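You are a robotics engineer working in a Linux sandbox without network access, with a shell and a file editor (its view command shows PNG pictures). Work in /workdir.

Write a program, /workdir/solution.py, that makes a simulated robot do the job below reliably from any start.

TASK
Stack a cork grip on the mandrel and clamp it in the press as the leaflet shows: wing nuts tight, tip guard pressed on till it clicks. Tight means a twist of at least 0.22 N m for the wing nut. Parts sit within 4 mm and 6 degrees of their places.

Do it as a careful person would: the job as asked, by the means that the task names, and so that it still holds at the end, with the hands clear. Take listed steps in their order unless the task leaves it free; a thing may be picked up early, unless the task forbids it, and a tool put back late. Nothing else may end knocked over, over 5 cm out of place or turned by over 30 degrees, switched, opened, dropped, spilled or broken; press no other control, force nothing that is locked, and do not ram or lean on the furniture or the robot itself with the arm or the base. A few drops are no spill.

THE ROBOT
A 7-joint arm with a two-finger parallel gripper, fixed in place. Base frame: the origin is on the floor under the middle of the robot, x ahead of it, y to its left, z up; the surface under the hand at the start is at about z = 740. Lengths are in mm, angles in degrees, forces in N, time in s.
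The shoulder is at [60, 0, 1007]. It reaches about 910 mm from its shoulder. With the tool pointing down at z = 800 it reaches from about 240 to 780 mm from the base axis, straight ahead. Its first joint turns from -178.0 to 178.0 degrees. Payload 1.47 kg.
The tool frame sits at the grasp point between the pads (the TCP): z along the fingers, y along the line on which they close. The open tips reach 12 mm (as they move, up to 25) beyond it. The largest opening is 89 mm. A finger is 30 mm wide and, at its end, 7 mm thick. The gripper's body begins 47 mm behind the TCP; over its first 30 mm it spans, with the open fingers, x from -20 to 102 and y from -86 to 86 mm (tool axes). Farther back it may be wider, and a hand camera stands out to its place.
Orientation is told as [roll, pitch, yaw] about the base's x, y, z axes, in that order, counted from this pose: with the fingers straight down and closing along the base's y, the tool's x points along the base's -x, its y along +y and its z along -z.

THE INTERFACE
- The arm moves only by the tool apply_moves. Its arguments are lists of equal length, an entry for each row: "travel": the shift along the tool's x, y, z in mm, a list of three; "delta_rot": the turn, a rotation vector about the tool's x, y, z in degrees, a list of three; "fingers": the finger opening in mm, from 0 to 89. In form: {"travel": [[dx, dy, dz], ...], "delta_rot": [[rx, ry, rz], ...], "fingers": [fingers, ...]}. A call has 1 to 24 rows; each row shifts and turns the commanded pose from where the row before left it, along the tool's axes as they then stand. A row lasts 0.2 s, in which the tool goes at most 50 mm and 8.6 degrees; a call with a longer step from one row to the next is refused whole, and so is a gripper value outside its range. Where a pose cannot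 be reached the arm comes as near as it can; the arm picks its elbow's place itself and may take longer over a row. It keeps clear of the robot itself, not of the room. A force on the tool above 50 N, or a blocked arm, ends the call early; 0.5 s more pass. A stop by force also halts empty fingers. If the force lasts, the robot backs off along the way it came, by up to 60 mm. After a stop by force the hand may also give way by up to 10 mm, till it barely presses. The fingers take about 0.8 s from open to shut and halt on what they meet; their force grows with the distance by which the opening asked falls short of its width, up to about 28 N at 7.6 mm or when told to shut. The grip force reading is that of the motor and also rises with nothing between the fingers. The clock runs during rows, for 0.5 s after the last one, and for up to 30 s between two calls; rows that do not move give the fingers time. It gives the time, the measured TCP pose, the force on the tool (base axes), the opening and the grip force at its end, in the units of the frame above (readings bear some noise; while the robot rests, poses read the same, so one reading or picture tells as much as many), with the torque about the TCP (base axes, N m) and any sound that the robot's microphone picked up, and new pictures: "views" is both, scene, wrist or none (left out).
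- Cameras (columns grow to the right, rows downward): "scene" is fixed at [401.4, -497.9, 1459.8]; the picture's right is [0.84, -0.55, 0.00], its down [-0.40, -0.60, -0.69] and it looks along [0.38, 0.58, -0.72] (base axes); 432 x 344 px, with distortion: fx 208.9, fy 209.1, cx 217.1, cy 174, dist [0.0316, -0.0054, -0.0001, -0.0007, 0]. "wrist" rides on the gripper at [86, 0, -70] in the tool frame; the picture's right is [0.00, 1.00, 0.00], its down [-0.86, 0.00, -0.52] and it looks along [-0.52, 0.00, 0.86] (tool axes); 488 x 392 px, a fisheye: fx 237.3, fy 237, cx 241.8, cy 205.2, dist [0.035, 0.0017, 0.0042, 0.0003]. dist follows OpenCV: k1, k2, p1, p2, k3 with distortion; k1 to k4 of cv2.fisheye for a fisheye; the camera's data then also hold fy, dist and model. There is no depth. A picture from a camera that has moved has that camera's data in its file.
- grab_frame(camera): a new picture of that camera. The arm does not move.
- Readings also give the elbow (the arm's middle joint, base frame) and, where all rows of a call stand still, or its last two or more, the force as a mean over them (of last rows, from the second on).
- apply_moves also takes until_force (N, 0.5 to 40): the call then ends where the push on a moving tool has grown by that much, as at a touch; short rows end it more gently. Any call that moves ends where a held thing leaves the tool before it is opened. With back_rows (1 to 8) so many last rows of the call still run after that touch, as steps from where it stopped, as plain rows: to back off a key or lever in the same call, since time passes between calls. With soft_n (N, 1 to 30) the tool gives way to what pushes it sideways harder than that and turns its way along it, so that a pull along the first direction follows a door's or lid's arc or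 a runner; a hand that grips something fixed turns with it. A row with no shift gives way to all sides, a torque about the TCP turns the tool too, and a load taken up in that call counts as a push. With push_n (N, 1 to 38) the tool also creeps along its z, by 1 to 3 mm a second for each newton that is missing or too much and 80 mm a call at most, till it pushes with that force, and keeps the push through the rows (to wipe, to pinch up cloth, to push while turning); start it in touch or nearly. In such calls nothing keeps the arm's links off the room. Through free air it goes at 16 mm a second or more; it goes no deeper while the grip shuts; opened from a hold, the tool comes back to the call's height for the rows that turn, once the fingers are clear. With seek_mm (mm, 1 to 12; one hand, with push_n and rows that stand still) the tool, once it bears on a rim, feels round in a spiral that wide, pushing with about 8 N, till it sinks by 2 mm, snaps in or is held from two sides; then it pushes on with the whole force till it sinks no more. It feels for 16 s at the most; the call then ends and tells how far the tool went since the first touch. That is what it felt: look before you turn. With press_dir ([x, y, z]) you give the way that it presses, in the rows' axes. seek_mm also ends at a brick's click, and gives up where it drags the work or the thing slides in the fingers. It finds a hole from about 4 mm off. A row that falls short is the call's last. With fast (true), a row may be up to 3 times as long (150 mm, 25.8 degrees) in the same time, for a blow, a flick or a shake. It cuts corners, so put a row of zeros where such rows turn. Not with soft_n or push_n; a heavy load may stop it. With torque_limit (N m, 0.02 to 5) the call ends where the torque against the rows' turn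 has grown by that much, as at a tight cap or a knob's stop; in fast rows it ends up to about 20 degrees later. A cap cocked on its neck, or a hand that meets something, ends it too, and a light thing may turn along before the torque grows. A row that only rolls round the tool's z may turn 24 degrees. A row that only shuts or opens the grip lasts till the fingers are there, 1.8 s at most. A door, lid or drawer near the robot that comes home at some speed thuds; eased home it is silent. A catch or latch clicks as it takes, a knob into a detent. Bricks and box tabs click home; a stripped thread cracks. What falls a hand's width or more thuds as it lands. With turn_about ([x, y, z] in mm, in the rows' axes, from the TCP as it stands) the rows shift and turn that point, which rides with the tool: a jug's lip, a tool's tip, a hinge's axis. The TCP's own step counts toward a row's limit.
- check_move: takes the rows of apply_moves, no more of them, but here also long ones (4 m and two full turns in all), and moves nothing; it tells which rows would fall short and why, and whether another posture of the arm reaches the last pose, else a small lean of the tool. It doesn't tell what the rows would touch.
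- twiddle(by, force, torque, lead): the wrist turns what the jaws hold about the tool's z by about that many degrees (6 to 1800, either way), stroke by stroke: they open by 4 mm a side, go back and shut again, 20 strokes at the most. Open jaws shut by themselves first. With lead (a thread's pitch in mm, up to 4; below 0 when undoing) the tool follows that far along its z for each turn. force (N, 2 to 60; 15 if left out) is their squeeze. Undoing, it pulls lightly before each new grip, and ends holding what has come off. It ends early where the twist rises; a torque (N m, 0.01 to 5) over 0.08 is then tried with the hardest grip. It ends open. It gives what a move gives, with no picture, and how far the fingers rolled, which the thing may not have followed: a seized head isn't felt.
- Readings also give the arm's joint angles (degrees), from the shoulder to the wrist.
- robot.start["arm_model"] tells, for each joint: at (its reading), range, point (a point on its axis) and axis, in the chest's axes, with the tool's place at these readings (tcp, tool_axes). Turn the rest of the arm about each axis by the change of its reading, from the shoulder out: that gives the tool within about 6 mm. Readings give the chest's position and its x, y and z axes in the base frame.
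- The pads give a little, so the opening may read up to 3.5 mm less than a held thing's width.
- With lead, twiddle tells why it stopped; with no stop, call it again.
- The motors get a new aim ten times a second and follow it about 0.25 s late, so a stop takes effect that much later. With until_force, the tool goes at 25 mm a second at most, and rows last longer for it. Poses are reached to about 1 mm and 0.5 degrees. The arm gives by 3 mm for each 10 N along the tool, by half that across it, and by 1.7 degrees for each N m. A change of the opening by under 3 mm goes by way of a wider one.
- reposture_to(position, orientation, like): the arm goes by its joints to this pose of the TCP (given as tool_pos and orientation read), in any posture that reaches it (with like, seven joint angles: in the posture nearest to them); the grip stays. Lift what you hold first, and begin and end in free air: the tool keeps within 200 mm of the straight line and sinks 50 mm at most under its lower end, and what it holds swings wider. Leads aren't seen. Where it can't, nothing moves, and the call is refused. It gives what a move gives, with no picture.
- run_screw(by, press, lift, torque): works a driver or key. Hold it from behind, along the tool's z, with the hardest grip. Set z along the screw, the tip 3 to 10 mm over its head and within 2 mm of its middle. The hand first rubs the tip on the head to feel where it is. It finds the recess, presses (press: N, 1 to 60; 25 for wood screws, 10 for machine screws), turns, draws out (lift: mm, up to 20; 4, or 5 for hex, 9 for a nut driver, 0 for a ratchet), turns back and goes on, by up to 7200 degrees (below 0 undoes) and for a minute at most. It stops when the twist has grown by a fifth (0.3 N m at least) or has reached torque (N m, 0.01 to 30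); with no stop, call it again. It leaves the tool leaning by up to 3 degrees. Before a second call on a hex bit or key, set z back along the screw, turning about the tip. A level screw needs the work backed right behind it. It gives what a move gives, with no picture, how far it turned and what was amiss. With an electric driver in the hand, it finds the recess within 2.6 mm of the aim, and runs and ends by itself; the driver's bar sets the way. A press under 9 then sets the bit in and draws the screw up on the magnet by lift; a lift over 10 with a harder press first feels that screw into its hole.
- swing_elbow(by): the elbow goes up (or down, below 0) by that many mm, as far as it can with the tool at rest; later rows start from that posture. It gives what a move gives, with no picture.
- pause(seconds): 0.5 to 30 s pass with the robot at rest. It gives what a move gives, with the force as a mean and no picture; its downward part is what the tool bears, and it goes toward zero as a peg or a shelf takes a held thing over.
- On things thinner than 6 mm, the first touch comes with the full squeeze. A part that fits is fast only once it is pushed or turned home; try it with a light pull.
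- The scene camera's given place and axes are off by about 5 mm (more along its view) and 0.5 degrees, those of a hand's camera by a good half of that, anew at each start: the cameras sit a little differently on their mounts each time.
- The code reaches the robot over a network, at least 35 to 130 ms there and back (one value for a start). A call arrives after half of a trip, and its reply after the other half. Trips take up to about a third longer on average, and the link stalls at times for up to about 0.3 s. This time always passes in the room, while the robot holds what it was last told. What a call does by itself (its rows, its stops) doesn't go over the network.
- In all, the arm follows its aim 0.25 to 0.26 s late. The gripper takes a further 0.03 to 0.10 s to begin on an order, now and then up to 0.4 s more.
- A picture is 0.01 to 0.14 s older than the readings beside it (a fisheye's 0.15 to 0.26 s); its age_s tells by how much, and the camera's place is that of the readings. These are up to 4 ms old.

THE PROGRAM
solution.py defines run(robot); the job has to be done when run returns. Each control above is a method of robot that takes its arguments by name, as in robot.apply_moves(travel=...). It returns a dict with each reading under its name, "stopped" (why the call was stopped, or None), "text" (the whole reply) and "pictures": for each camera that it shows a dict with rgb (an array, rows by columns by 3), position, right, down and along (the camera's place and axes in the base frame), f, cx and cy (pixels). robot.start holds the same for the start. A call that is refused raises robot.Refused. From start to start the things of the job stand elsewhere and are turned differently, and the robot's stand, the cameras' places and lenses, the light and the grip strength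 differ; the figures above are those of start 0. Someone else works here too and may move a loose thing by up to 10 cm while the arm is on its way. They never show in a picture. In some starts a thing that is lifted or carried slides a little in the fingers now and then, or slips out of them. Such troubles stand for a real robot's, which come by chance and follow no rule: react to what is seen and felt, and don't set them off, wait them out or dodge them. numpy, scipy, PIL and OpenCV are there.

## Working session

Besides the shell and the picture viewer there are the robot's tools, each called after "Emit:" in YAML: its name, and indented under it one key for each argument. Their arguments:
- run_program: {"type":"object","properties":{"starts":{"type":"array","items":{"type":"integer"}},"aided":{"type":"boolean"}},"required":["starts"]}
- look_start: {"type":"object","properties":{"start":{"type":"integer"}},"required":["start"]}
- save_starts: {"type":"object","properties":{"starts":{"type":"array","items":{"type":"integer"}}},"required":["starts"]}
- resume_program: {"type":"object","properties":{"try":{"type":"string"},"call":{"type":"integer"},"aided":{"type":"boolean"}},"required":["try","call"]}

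Start 0 reads:
t: 0.0
tool_pos: [344.5, 220.9, 1125.8]
orientation: [0.0, 0.0, 0.0]
force: [0.1, 0.3, -0.9]
torque: [0.03, 0.01, 0.03]
finger_gap: 88.6
grip_force: 0.1
joint angles: [46.7, -21.8, -6.8, 112.1, -2.5, 89.5, -139.6]
elbow: [23.1, -47.6, 1299.2]
chest position: [0.0, -0.1, 1006.9]
chest axes: [[1.0, 0.0004, 0.0], [-0.0004, 1.0, 0.0], [0.0, 0.0, 1.0]]
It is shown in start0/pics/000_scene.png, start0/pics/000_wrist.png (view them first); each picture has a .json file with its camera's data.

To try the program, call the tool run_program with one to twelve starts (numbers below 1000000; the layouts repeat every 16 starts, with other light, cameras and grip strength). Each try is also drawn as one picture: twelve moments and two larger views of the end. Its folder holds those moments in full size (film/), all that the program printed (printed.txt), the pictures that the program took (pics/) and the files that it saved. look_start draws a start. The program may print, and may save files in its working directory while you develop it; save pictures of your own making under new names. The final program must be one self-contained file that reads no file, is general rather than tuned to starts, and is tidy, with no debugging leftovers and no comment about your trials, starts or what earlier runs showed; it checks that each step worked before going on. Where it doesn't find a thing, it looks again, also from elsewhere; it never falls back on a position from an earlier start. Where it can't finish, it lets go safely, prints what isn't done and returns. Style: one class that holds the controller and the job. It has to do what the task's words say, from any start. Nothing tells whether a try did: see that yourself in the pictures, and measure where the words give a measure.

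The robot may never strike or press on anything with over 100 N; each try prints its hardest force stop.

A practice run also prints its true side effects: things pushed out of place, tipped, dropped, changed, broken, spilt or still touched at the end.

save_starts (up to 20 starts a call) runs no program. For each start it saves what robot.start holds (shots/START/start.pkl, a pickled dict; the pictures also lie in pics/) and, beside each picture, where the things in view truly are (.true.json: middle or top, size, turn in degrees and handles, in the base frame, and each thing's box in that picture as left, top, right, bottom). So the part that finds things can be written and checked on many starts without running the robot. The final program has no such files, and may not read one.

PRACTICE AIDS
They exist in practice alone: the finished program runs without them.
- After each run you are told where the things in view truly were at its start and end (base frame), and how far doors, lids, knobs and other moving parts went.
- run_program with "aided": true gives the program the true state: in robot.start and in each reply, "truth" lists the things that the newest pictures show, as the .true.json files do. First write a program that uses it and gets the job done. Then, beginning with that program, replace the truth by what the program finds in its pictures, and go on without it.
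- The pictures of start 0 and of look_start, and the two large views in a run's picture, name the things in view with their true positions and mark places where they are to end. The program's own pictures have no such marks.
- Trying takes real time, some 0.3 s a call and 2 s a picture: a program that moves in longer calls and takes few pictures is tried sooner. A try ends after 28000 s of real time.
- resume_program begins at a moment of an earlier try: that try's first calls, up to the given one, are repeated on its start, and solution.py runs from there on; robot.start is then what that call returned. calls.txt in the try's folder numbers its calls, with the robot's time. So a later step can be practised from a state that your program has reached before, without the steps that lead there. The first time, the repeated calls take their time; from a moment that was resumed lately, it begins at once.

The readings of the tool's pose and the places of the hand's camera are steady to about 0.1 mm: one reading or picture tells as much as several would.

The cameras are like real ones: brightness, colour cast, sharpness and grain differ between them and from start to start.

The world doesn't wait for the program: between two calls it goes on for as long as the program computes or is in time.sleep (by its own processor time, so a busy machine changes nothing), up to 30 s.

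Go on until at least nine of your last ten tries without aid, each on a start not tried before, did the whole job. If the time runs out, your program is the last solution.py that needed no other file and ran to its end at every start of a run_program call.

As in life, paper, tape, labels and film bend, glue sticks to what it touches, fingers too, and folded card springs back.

View /workdir/start0/pics/000_scene.png

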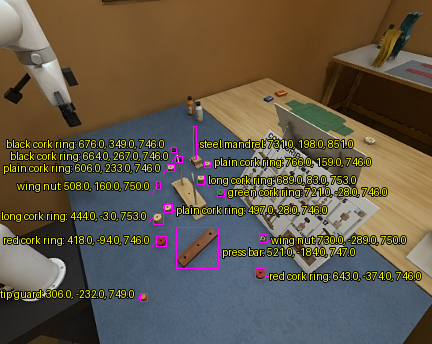

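View /workdir/start0/pics/000_wrist.png

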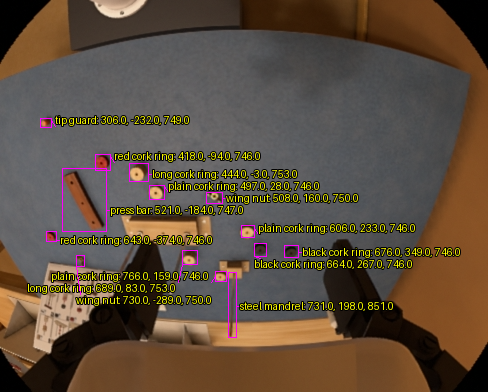

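```bash
cd /workdir; ls -laR . | head -50; cat start0/pics/*.json; nproc; free -g; python -V; pip list 2>/dev/null
```

```text
.:
total 16
drwxr-xr-x  4 agent agent 4096 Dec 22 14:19 .
drwxr-xr-x 22 root  root  4096 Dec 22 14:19 ..
drwxr-xr-x  2 agent agent 4096 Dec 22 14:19 pics
drwxr-xr-x  3 agent agent 4096 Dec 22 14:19 start0

./pics:
total 8
drwxr-xr-x 2 agent agent 4096 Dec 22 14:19 .
drwxr-xr-x 4 agent agent 4096 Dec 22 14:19 ..

./start0:
total 12
drwxr-xr-x 3 agent agent 4096 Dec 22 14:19 .
drwxr-xr-x 4 agent agent 4096 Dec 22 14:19 ..
drwxr-xr-x 2 agent agent 4096 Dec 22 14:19 pics

./start0/pics:
total 472
drwxr-xr-x 2 agent agent   4096 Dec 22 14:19 .
drwxr-xr-x 3 agent agent   4096 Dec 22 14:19 ..
-rw-r--r-- 1 agent agent    277 Jan  1  1970 000_scene.json
-rw-r--r-- 1 agent agent 223176 Jan  1  1970 000_scene.png
-rw-r--r-- 1 agent agent    268 Jan  1  1970 000_wrist.json
-rw-r--r-- 1 agent agent 240336 Jan  1  1970 000_wrist.png
{"position": [401.4, -497.9, 1459.8], "right": [0.8359, -0.5489, 0.0], "down": [-0.3971, -0.6048, -0.6903], "along": [0.3789, 0.5771, -0.7235], "f": 208.9, "cx": 217.1, "cy": 174.0, "fy": 209.1, "dist": [0.0316, -0.0054, -0.0001, -0.0007, 0], "model": "radial", "age_s": 0.024}{"position": [258.7, 220.3, 1195.6], "right": [-0.0014, 1.0, -0.0003], "down": [0.8555, 0.0013, 0.5177], "along": [0.5177, 0.0005, -0.8555], "f": 237.3, "cx": 241.8, "cy": 205.2, "fy": 237.0, "dist": [0.035, 0.0017, 0.0042, 0.0003], "model": "fisheye", "age_s": 0.161}2
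               total        used        free      shared  buff/cache   available
Mem:               3           0           3           0           0           3
Swap:              0           0           0
Python 3.13.15
```

Emit:
save_starts:
  starts: [0,1,2,3,4,5,6,7,8,9,10,11,12,13,14,15]

```text
shots/0: start.pkl, pics/000_scene.true.json, pics/000_wrist.true.json
shots/1: start.pkl, pics/000_scene.true.json, pics/000_wrist.true.json
shots/2: start.pkl, pics/000_scene.true.json, pics/000_wrist.true.json
shots/3: start.pkl, pics/000_scene.true.json, pics/000_wrist.true.json
shots/4: start.pkl, pics/000_scene.true.json, pics/000_wrist.true.json
shots/5: start.pkl, pics/000_scene.true.json, pics/000_wrist.true.json
shots/6: start.pkl, pics/000_scene.true.json, pics/000_wrist.true.json
shots/7: start.pkl, pics/000_scene.true.json, pics/000_wrist.true.json
shots/8: start.pkl, pics/000_scene.true.json, pics/000_wrist.true.json
shots/9: start.pkl, pics/000_scene.true.json, pics/000_wrist.true.json
shots/10: start.pkl, pics/000_scene.true.json, pics/000_wrist.true.json
shots/11: start.pkl, pics/000_scene.true.json, pics/000_wrist.true.json
shots/12: start.pkl, pics/000_scene.true.json, pics/000_wrist.true.json
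shots/13: start.pkl, pics/000_scene.true.json, pics/000_wrist.true.json
shots/14: start.pkl, pics/000_scene.true.json, pics/000_wrist.true.json
shots/15: start.pkl, pics/000_scene.true.json, pics/000_wrist.true.json
```

```bash
cd /workdir; ls -R shots | head -40; python -c "
import numpy, scipy, cv2, PIL; print(numpy.__version__, scipy.__version__, cv2.__version__, PIL.__version__)
import pkgutil; print([m.name for m in pkgutil.iter_modules() if 'site-packages' in str(m.module_finder)])"; which gcc g++ cc
```

```text
shots:
0
1
10
11
12
13
14
15
2
3
4
5
6
7
8
9

shots/0:
pics
start.pkl

shots/0/pics:
000_scene.json
000_scene.png
000_scene.true.json
000_wrist.json
000_wrist.png
000_wrist.true.json

shots/1:
pics
start.pkl

shots/1/pics:
000_scene.json
000_scene.png
000_scene.true.json
000_wrist.json
000_wrist.png
2.3.5 1.16.1 4.12.0 12.3.0
['OpenGL', 'PIL', 'absl', 'etils', 'fsspec', 'glfw', 'importlib_resources', 'mujoco', 'numpy', 'scipy', 'typing_extensions', 'zipp']which: no gcc in (/usr/local/sbin:/usr/local/bin:/usr/sbin:/usr/bin:/sbin:/bin)
which: no g++ in (/usr/local/sbin:/usr/local/bin:/usr/sbin:/usr/bin:/sbin:/bin)
which: no cc in (/usr/local/sbin:/usr/local/bin:/usr/sbin:/usr/bin:/sbin:/bin)
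```

```bash
cd /workdir; cat shots/0/pics/000_scene.true.json; echo; python -c "
import pickle
d=pickle.load(open('shots/0/start.pkl','rb'))
for k,v in d.items():
    if k=='pictures':
        for c,p in v.items(): print(c,{a:(b if a!='rgb' else b.shape) for a,b in p.items()})
    else: print(k,v)
"
python -c "
import cv2, numpy as np
for cam in ['scene','wrist']:
    im=cv2.imread(f'shots/0/pics/000_{cam}.png')
    cv2.imwrite(f'/tmp/{cam}0.png',cv2.resize(im,None,fx=3,fy=3,interpolation=cv2.INTER_CUBIC))
"
```

```text
{"time_s": 0.0, "things": [{"name": "steel mandrel", "centre": [731.0, 198.0, 851.0], "size": [6.0, 6.0, 212.0], "yaw": 90.0, "tilt": 1, "foot_top_z": [745.0, 957.0], "box": [193, 126, 196, 159]}, {"name": "black cork ring", "centre": [664.0, 267.0, 746.0], "size": [32.0, 32.0, 13.0], "yaw": -89.0, "tilt": 0, "foot_top_z": [740.0, 753.0], "box": [175, 156, 182, 162]}, {"name": "red cork ring", "centre": [643.0, -374.0, 746.0], "size": [32.0, 32.0, 13.0], "yaw": -79.0, "tilt": 0, "foot_top_z": [740.0, 753.0], "box": [255, 268, 265, 279]}, {"name": "plain cork ring", "centre": [766.0, 159.0, 746.0], "size": [32.0, 32.0, 13.0], "yaw": 92.0, "tilt": 0, "foot_top_z": [740.0, 753.0], "box": [204, 161, 210, 167]}, {"name": "plain cork ring", "centre": [497.0, 28.0, 746.0], "size": [32.0, 32.0, 13.0], "yaw": -106.0, "tilt": 0, "foot_top_z": [740.0, 753.0], "box": [164, 204, 172, 212]}, {"name": "long cork ring", "centre": [689.0, 83.0, 753.0], "size": [32.0, 32.0, 25.0], "yaw": 4.0, "tilt": 0, "foot_top_z": [740.0, 765.0], "box": [197, 175, 204, 184]}, {"name": "green cork ring", "centre": [721.0, -28.0, 746.0], "size": [32.0, 32.0, 13.0], "yaw": 134.0, "tilt": 0, "foot_top_z": [740.0, 753.0], "box": [217, 189, 224, 196]}, {"name": "long cork ring", "centre": [444.0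, -3.0, 753.0], "size": [32.0, 32.0, 25.0], "yaw": -173.0, "tilt": 0, "foot_top_z": [740.0, 765.0], "box": [153, 213, 163, 224]}, {"name": "plain cork ring", "centre": [606.0, 233.0, 746.0], "size": [32.0, 32.0, 13.0], "yaw": -105.0, "tilt": 0, "foot_top_z": [740.0, 753.0], "box": [167, 164, 174, 171]}, {"name": "red cork ring", "centre": [418.0, -94.0, 746.0], "size": [32.0, 32.0, 13.0], "yaw": -139.0, "tilt": 0, "foot_top_z": [740.0, 753.0], "box": [156, 236, 166, 246]}, {"name": "black cork ring", "centre": [676.0, 349.0, 746.0], "size": [32.0, 32.0, 13.0], "yaw": 50.0, "tilt": 0, "foot_top_z": [740.0, 753.0], "box": [171, 147, 176, 152]}, {"name": "press bar", "centre": [521.0, -184.0, 747.0], "size": [164.0, 40.0, 15.0], "yaw": 12.0, "tilt": 0, "foot_top_z": [740.0, 755.0], "box": [176, 227, 218, 268]}, {"name": "wing nut", "centre": [508.0, 160.0, 750.0], "size": [39.0, 16.0, 20.0], "yaw": 52.0, "tilt": 0, "foot_top_z": [740.0, 760.0], "box": [156, 181, 160, 189]}, {"name": "wing nut", "centre": [730.0, -289.0, 750.0], "size": [39.0, 16.0, 20.0], "yaw": 12.0, "tilt": 0, "foot_top_z": [740.0, 760.0], "box": [259, 234, 267, 242]}, {"name": "tip guard", "centre": [306.0, -232.0, 749.0], "size": [16.0, 16.0, 18.0], "yaw": 137.0, "tilt": 0, "foot_top_z": [740.0, 758.0], "box": [140, 293, 147, 301]}]}
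stopped None
text t: 0.0
tool_pos: [344.5, 220.9, 1125.8]
orientation: [0.0, 0.0, 0.0]
force: [0.1, 0.3, -0.9]
torque: [0.03, 0.01, 0.03]
finger_gap: 88.6
grip_force: 0.1
joint angles: [46.7, -21.8, -6.8, 112.1, -2.5, 89.5, -139.6]
elbow: [23.1, -47.6, 1299.2]
chest position: [0.0, -0.1, 1006.9]
chest axes: [[1.0, 0.0004, 0.0], [-0.0004, 1.0, 0.0], [0.0, 0.0, 1.0]]
t 0.0
tool_pos [344.5, 220.9, 1125.8]
orientation [0.0, 0.0, 0.0]
force [0.1, 0.3, -0.9]
torque [0.03, 0.01, 0.03]
finger_gap 88.6
grip_force 0.1
joint angles [46.7, -21.8, -6.8, 112.1, -2.5, 89.5, -139.6]
elbow [23.1, -47.6, 1299.2]
chest position [0.0, -0.1, 1006.9]
chest axes [[1.0, 0.0004, 0.0], [-0.0004, 1.0, 0.0], [0.0, 0.0, 1.0]]
scene {'position': array([ 401.4, -497.9, 1459.8]), 'right': array([ 0.8359, -0.5489,  0.    ]), 'down': array([-0.3971, -0.6048, -0.6903]), 'along': array([ 0.3789,  0.5771, -0.7235]), 'f': 208.9, 'cx': 217.1, 'cy': 174.0, 'fy': 209.1, 'dist': array([ 0.0316, -0.0054, -0.0001, -0.0007,  0.    ]), 'model': 'radial', 'age_s': 0.024, 'rgb': (344, 432, 3)}
wrist {'position': array([ 258.7,  220.3, 1195.6]), 'right': array([-1.4e-03,  1.0e+00, -3.0e-04]), 'down': array([0.8555, 0.0013, 0.5177]), 'along': array([ 5.177e-01,  5.000e-04, -8.555e-01]), 'f': 237.3, 'cx': 241.8, 'cy': 205.2, 'fy': 237.0, 'dist': array([0.035 , 0.0017, 0.0042, 0.0003]), 'model': 'fisheye', 'age_s': 0.161, 'rgb': (392, 488, 3)}
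arm_model {'at': [46.7, -21.77, -6.83, 112.14, -2.52, 89.48, -139.64], 'range': [[-175.0, 175.0], [-116.0, 118.0], [-175.0, 175.0], [-3.0, 181.0], [-175.0, 175.0], [-95.0, 178.0], [-175.0, 175.0]], 'point': [[60.0, 0.0, 0.0], [60.0, 0.0, 0.0], [-14.5, -79.1, 272.1], [23.2, -48.1, 291.4], [286.9, 171.6, 365.8], [286.9, 171.6, 365.8], [344.8, 220.9, 268.8]], 'axis': [[0.0, 0.0, 1.0], [-0.7278, 0.6858, 0.0], [-0.2543, -0.2699, 0.9287], [-0.6469, 0.7613, 0.0441], [0.7617, 0.6478, -0.0089], [-0.6479, 0.7618, 0.0], [0.0, 0.0001, -1.0]], 'slides': [False, False, False, False, False, False, False], 'tcp': [344.8, 220.9, 119.0], 'tool_axes': [[-1.0, -0.0004, 0.0], [-0.0004, 1.0, 0.0001], [0.0, 0.0001, -1.0]]}
```

View /tmp/scene0.png

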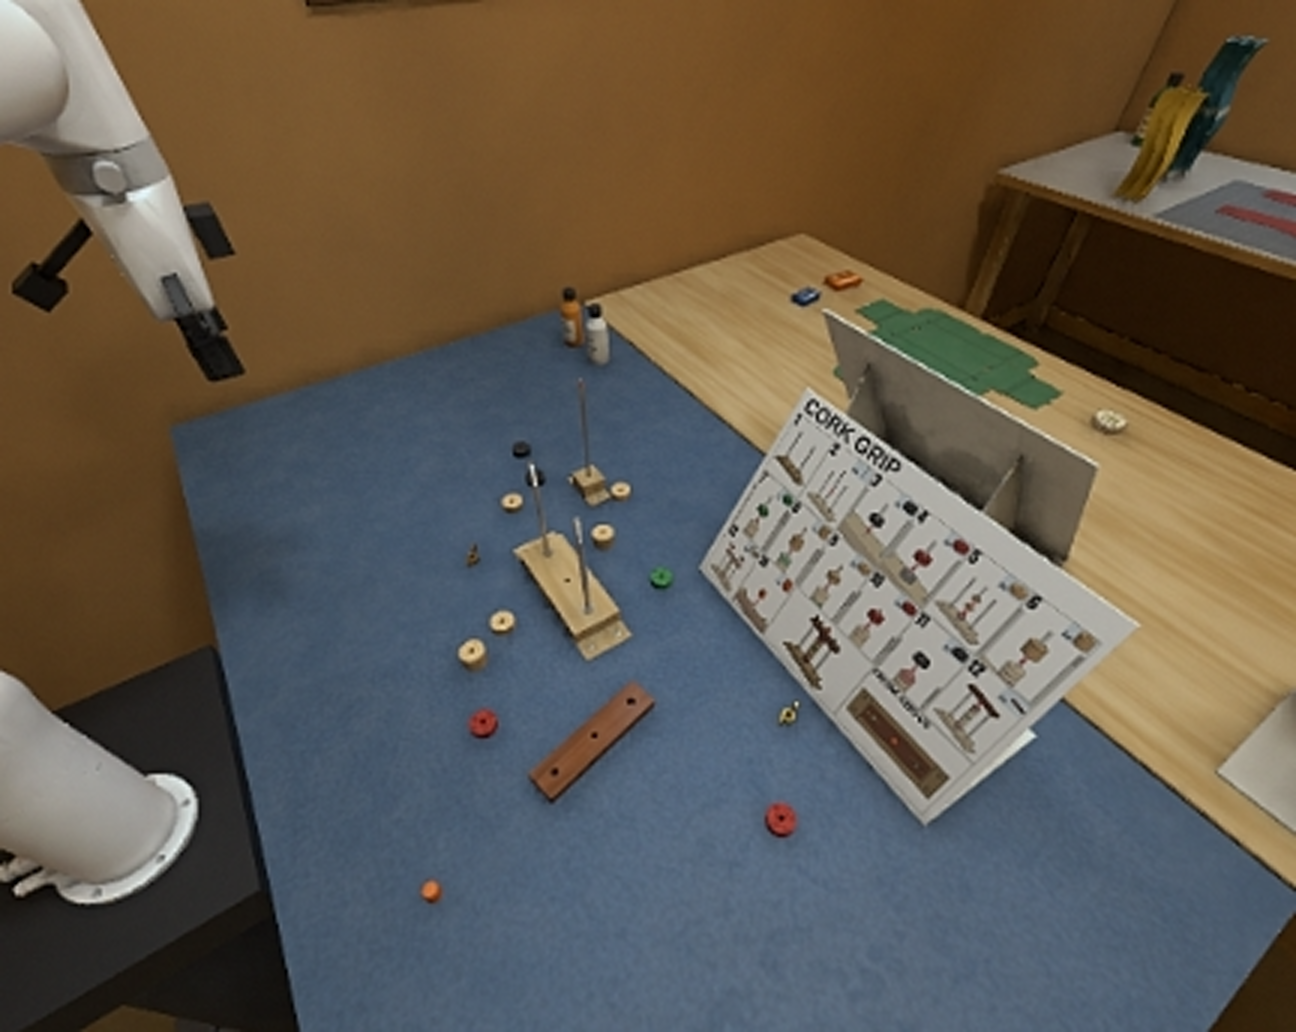

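View /tmp/wrist0.png

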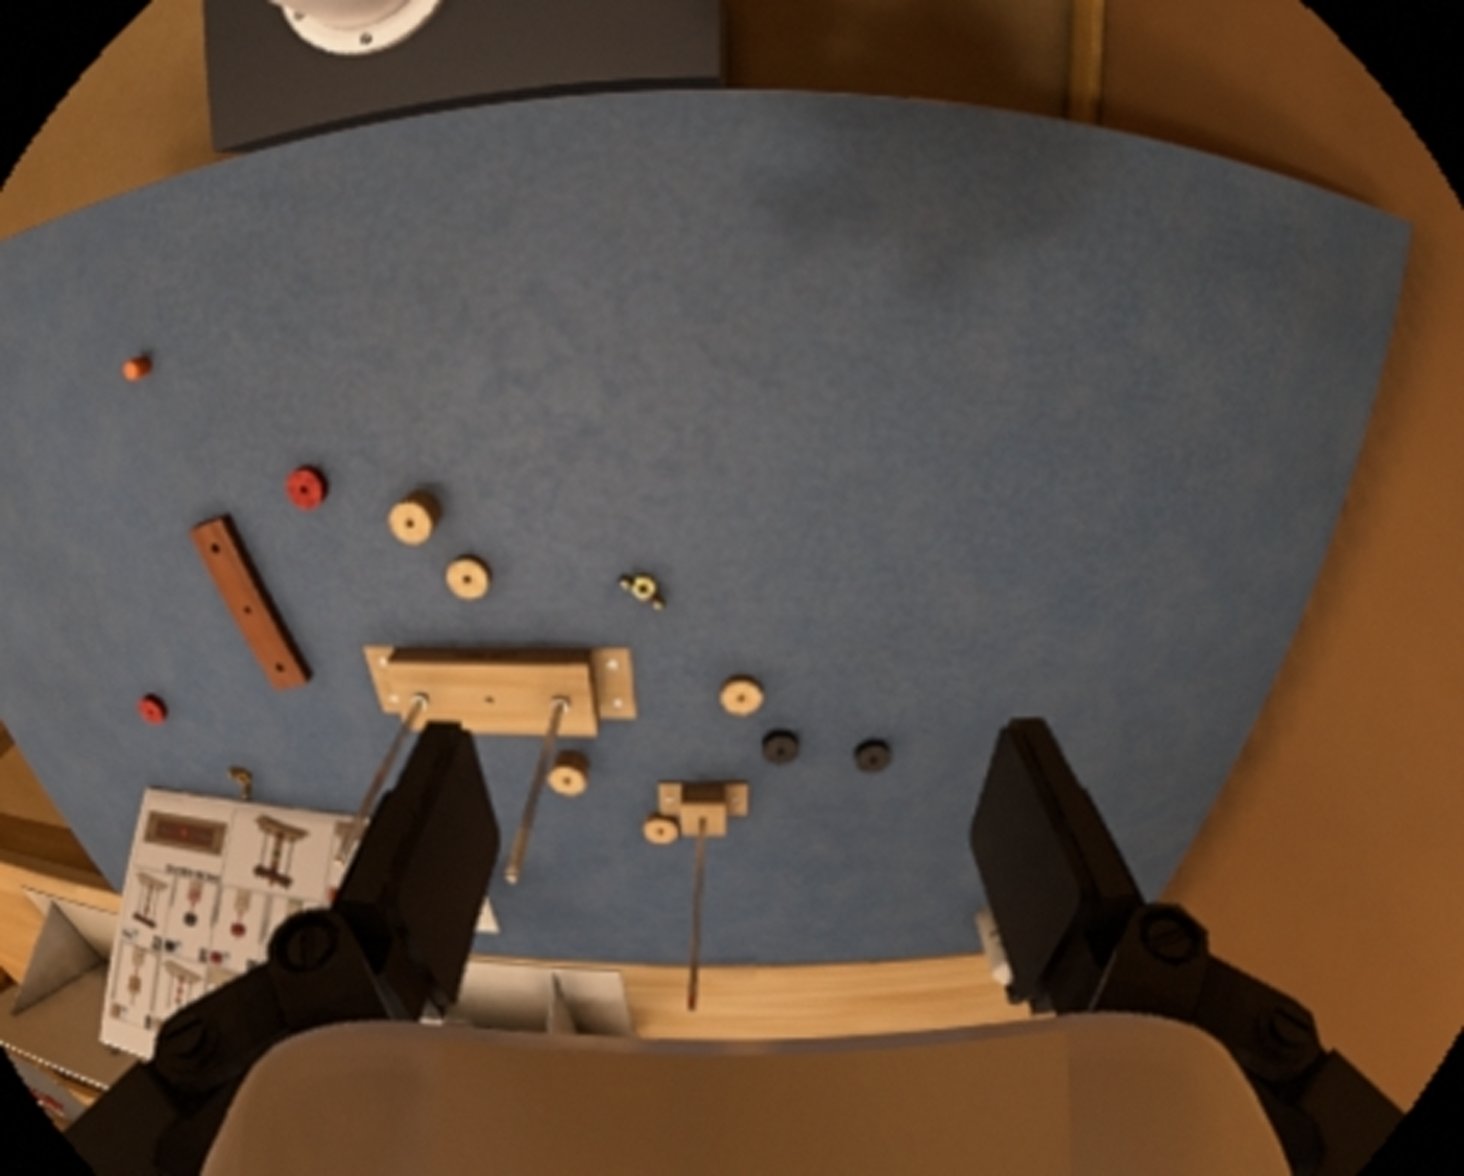

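```bash
cd /workdir; python -c "
import cv2, numpy as np, pickle, json
for g in range(4):
    ims=[]
    for s in range(4*g,4*g+4):
        im=cv2.imread(f'shots/{s}/pics/000_scene.png')
        im=cv2.resize(im,(864,688),interpolation=cv2.INTER_CUBIC)
        cv2.putText(im,str(s),(10,30),0,1,(0,255,255),2)
        ims.append(im)
    cv2.imwrite(f'/tmp/sc{g}.png',np.vstack([np.hstack(ims[:2]),np.hstack(ims[2:])]))
ims=[]
for s in range(16):
    im=cv2.imread(f'shots/{s}/pics/000_wrist.png')
    im=cv2.resize(im,(488,392))
    cv2.putText(im,str(s),(10,30),0,1,(0,255,255),2)
    ims.append(im)
cv2.imwrite('/tmp/wr.png',np.vstack([np.hstack(ims[i*4:i*4+4]) for i in range(4)]))
for s in range(16):
    d=pickle.load(open(f'shots/{s}/start.pkl','rb'))
    print(s,d['tool_pos'],d['orientation'],d['chest position'],d['joint angles'],d['finger_gap'])
    for c,p in d['pictures'].items(): print('   ',c,p['position'],p['along'],p['f'],p['cx'],p['cy'],p.get('dist'),p.get('model'),p['rgb'].shape)
"
```

```text
0 [344.5, 220.9, 1125.8] [0.0, 0.0, 0.0] [0.0, -0.1, 1006.9] [46.7, -21.8, -6.8, 112.1, -2.5, 89.5, -139.6] 88.6
    scene [ 401.4 -497.9 1459.8] [ 0.3789  0.5771 -0.7235] 208.9 217.1 174.0 [ 0.0316 -0.0054 -0.0001 -0.0007  0.    ] radial (344, 432, 3)
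    wrist [ 258.7  220.3 1195.6] [ 5.177e-01  5.000e-04 -8.555e-01] 237.3 241.8 205.2 [0.035  0.0017 0.0042 0.0003] fisheye (392, 488, 3)
1 [417.2, -149.8, 1100.7] [0.0, 0.0, 0.0] [0.0, 0.0, 1007.0] [-40.2, -17.9, 14.3, 112.6, 4.4, 84.8, 153.1] 88.7
    scene [ 401.5  497.5 1300.3] [ 0.4168 -0.691  -0.5906] 223.4 217.1 174.0 [ 0.0316 -0.0054 -0.0001 -0.0007  0.    ] radial (344, 432, 3)
    wrist [ 330.9 -150.5 1170.5] [ 5.163e-01  4.000e-04 -8.564e-01] 237.3 241.8 205.2 [0.035  0.0017 0.0042 0.0003] fisheye (392, 488, 3)
2 [303.7, 101.6, 1166.4] [0.0, 0.0, 0.0] [0.0, 0.0, 1007.1] [60.7, -41.3, -20.5, 115.5, -13.7, 103.5, -138.3] 88.8
    scene [ 221.4  647.7 1460.1] [ 0.3917 -0.6614 -0.6397] 200.3 217.1 174.0 [ 0.0316 -0.0054 -0.0001 -0.0007  0.    ] radial (344, 432, 3)
    wrist [ 217.1  101.1 1235.7] [ 5.17e-01  5.00e-04 -8.56e-01] 237.3 241.8 205.2 [0.035  0.0017 0.0042 0.0003] fisheye (392, 488, 3)
3 [303.3, -232.6, 1170.5] [0.0, 0.0, 0.0] [0.3, 0.0, 1007.0] [-35.8, -23.7, -5.6, 106.2, -2.3, 97.4, 138.8] 88.8
    scene [ 224.5 -497.3 1299.1] [ 0.7401  0.4237 -0.5223] 181.9 217.1 174.0 [ 0.0316 -0.0054 -0.0001 -0.0007  0.    ] radial (344, 432, 3)
    wrist [ 216.3 -232.8 1240.1] [ 0.5168  0.0011 -0.8561] 237.3 241.8 205.2 [0.035  0.0017 0.0042 0.0003] fisheye (392, 488, 3)
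4 [241.5, 282.9, 1074.5] [0.0, 0.0, 0.0] [-0.2, -0.1, 1007.0] [56.9, -27.7, 0.2, 125.5, 0.1, 82.2, -122.9] 89.0
    scene [  52.  -647.4 1301.1] [ 0.5687  0.7421 -0.3548] 179.6 217.1 174.0 [ 0.0316 -0.0054 -0.0001 -0.0007  0.    ] radial (344, 432, 3)
    wrist [ 155.   283.5 1143.8] [ 5.172e-01  7.000e-04 -8.558e-01] 237.3 241.8 205.2 [0.035  0.0017 0.0042 0.0003] fisheye (392, 488, 3)
5 [314.8, -59.2, 1143.4] [0.0, 0.0, 0.0] [0.0, 0.0, 1007.0] [-84.4, -56.4, 32.5, 118.6, 28.5, 110.6, 125.8] 88.7
    scene [ 221.5 -647.4 1300.3] [ 0.4142  0.7168 -0.5609] 183.6 217.1 174.0 [ 0.0316 -0.0054 -0.0001 -0.0007  0.    ] radial (344, 432, 3)
    wrist [ 229.   -59.7 1212.9] [ 0.5161  0.0011 -0.8565] 237.3 241.8 205.2 [0.035  0.0017 0.0042 0.0003] fisheye (392, 488, 3)
6 [417.0, -30.4, 1074.8] [0.0, 0.0, 0.0] [-0.0, -0.0, 1007.2] [72.9, -48.7, -50.2, 119.2, -35.4, 95.5, -149.4] 88.7
    scene [ 400.5  497.4 1299.9] [ 0.1547 -0.7254 -0.6707] 196.1 217.1 174.0 [ 0.0316 -0.0054 -0.0001 -0.0007  0.    ] radial (344, 432, 3)
    wrist [ 331.3  -29.8 1144.4] [ 5.173e-01  2.000e-04 -8.558e-01] 237.3 241.8 205.2 [0.035  0.0017 0.0042 0.0003] fisheye (392, 488, 3)
7 [376.5, 108.5, 1112.5] [0.0, 0.0, 0.0] [0.1, -0.0, 1006.9] [72.8, -36.8, -36.0, 117.6, -20.7, 93.3, -138.7] 88.7
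    scene [  52.1  498.1 1300.3] [ 0.5877 -0.548  -0.5952] 184.9 217.1 174.0 [ 0.0316 -0.0054 -0.0001 -0.0007  0.    ] radial (344, 432, 3)
    wrist [ 290.7  108.2 1182.1] [ 5.175e-01 -7.000e-04 -8.558e-01] 237.3 241.8 205.2 [0.035  0.0017 0.0042 0.0003] fisheye (392, 488, 3)
8 [444.7, -21.4, 1101.9] [0.0, 0.0, 0.0] [0.1, 0.1, 1007.0] [-87.2, -44.8, 54.1, 110.0, 35.2, 98.3, 143.1] 88.8
    scene [ 222.2  647.8 1300.7] [ 0.6097 -0.6391 -0.4688] 190.6 217.1 174.0 [ 0.0316 -0.0054 -0.0001 -0.0007  0.    ] radial (344, 432, 3)
    wrist [ 358.7  -20.6 1171.6] [ 5.178e-01 -5.000e-04 -8.555e-01] 237.3 241.8 205.2 [0.035  0.0017 0.0042 0.0003] fisheye (392, 488, 3)
9 [486.4, -202.1, 1142.3] [0.0, 0.0, 0.0] [0.2, 0.0, 1007.1] [-17.2, 0.8, -8.3, 87.2, 0.1, 92.0, 154.5] 88.8
    scene [  52.1 -499.3 1459.6] [ 0.5881  0.2068 -0.7819] 185.2 217.1 174.0 [ 0.0316 -0.0054 -0.0001 -0.0007  0.    ] radial (344, 432, 3)
    wrist [ 400.2 -202.8 1212. ] [ 0.5174  0.0018 -0.8558] 237.3 241.8 205.2 [0.035  0.0017 0.0042 0.0003] fisheye (392, 488, 3)
10 [399.8, -341.1, 1071.3] [0.0, 0.0, 0.1] [-0.1, -0.1, 1007.1] [-42.9, 0.4, -2.3, 99.3, 0.0, 80.3, 134.8] 88.8
    scene [ 401.6  497.8 1460.2] [ 0.4644 -0.6312 -0.6212] 173.1 217.1 174.0 [ 0.0316 -0.0054 -0.0001 -0.0007  0.    ] radial (344, 432, 3)
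    wrist [ 312.8 -341.9 1141. ] [ 0.5169 -0.001  -0.856 ] 237.3 241.8 205.2 [0.035  0.0017 0.0042 0.0003] fisheye (392, 488, 3)
11 [401.4, -107.0, 1140.1] [0.0, 0.0, 0.1] [-0.0, 0.0, 1007.2] [-95.1, -42.5, 47.2, 107.4, 30.5, 102.6, 130.6] 88.8
    scene [ 399.3 -647.5 1299.9] [-0.1964  0.7068 -0.6796] 153.0 217.1 174.0 [ 0.0316 -0.0054 -0.0001 -0.0007  0.    ] radial (344, 432, 3)
    wrist [ 315.4 -107.6 1209.6] [ 0.5157  0.0012 -0.8568] 237.3 241.8 205.2 [0.035  0.0017 0.0042 0.0003] fisheye (392, 488, 3)
12 [390.7, 61.5, 1146.7] [0.0, 0.0, 0.0] [-0.2, 0.1, 1006.9] [82.5, -42.8, -42.3, 109.4, -28.1, 103.3, -138.3] 88.7
    scene [  51.8  497.2 1301. ] [ 0.5192 -0.7759 -0.3583] 186.9 217.1 174.0 [ 0.0316 -0.0054 -0.0001 -0.0007  0.    ] radial (344, 432, 3)
    wrist [ 303.8   61.5 1216.5] [ 5.182e-01  8.000e-04 -8.552e-01] 237.3 241.8 205.2 [0.035  0.0017 0.0042 0.0003] fisheye (392, 488, 3)
13 [445.2, -18.3, 1076.2] [0.0, 0.0, 0.0] [-0.0, 0.1, 1007.0] [77.6, -43.6, -54.8, 114.9, -34.4, 93.2, -150.4] 88.6
    scene [  51.9 -647.9 1300.2] [ 0.5379  0.5923 -0.5998] 183.0 217.1 174.0 [ 0.0316 -0.0054 -0.0001 -0.0007  0.    ] radial (344, 432, 3)
    wrist [ 358.4  -19.  1145.8] [ 5.17e-01  4.00e-04 -8.56e-01] 237.3 241.8 205.2 [0.035  0.0017 0.0042 0.0003] fisheye (392, 488, 3)
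14 [402.1, 199.9, 1122.2] [0.0, 0.0, 0.0] [0.1, 0.1, 1007.1] [64.5, -17.4, -27.9, 106.8, -8.0, 88.6, -142.2] 88.8
    scene [ 221.7 -648.  1460. ] [ 0.4766  0.5788 -0.6617] 188.7 217.1 174.0 [ 0.0316 -0.0054 -0.0001 -0.0007  0.    ] radial (344, 432, 3)
    wrist [ 316.2  200.5 1192. ] [ 0.5165 -0.0009 -0.8563] 237.3 241.8 205.2 [0.035  0.0017 0.0042 0.0003] fisheye (392, 488, 3)
15 [447.3, -225.5, 1102.6] [0.0, 0.0, 0.0] [-0.0, -0.0, 1007.1] [-32.5, -5.6, 2.1, 100.8, 0.2, 84.8, 149.6] 88.7
    scene [ 221.9 -647.8 1300.3] [ 0.5515  0.5938 -0.5859] 212.3 217.1 174.0 [ 0.0316 -0.0054 -0.0001 -0.0007  0.    ] radial (344, 432, 3)
    wrist [ 361.  -224.8 1172.5] [ 5.174e-01 -2.000e-04 -8.557e-01] 237.3 241.8 205.2 [0.035  0.0017 0.0042 0.0003] fisheye (392, 488, 3)
```

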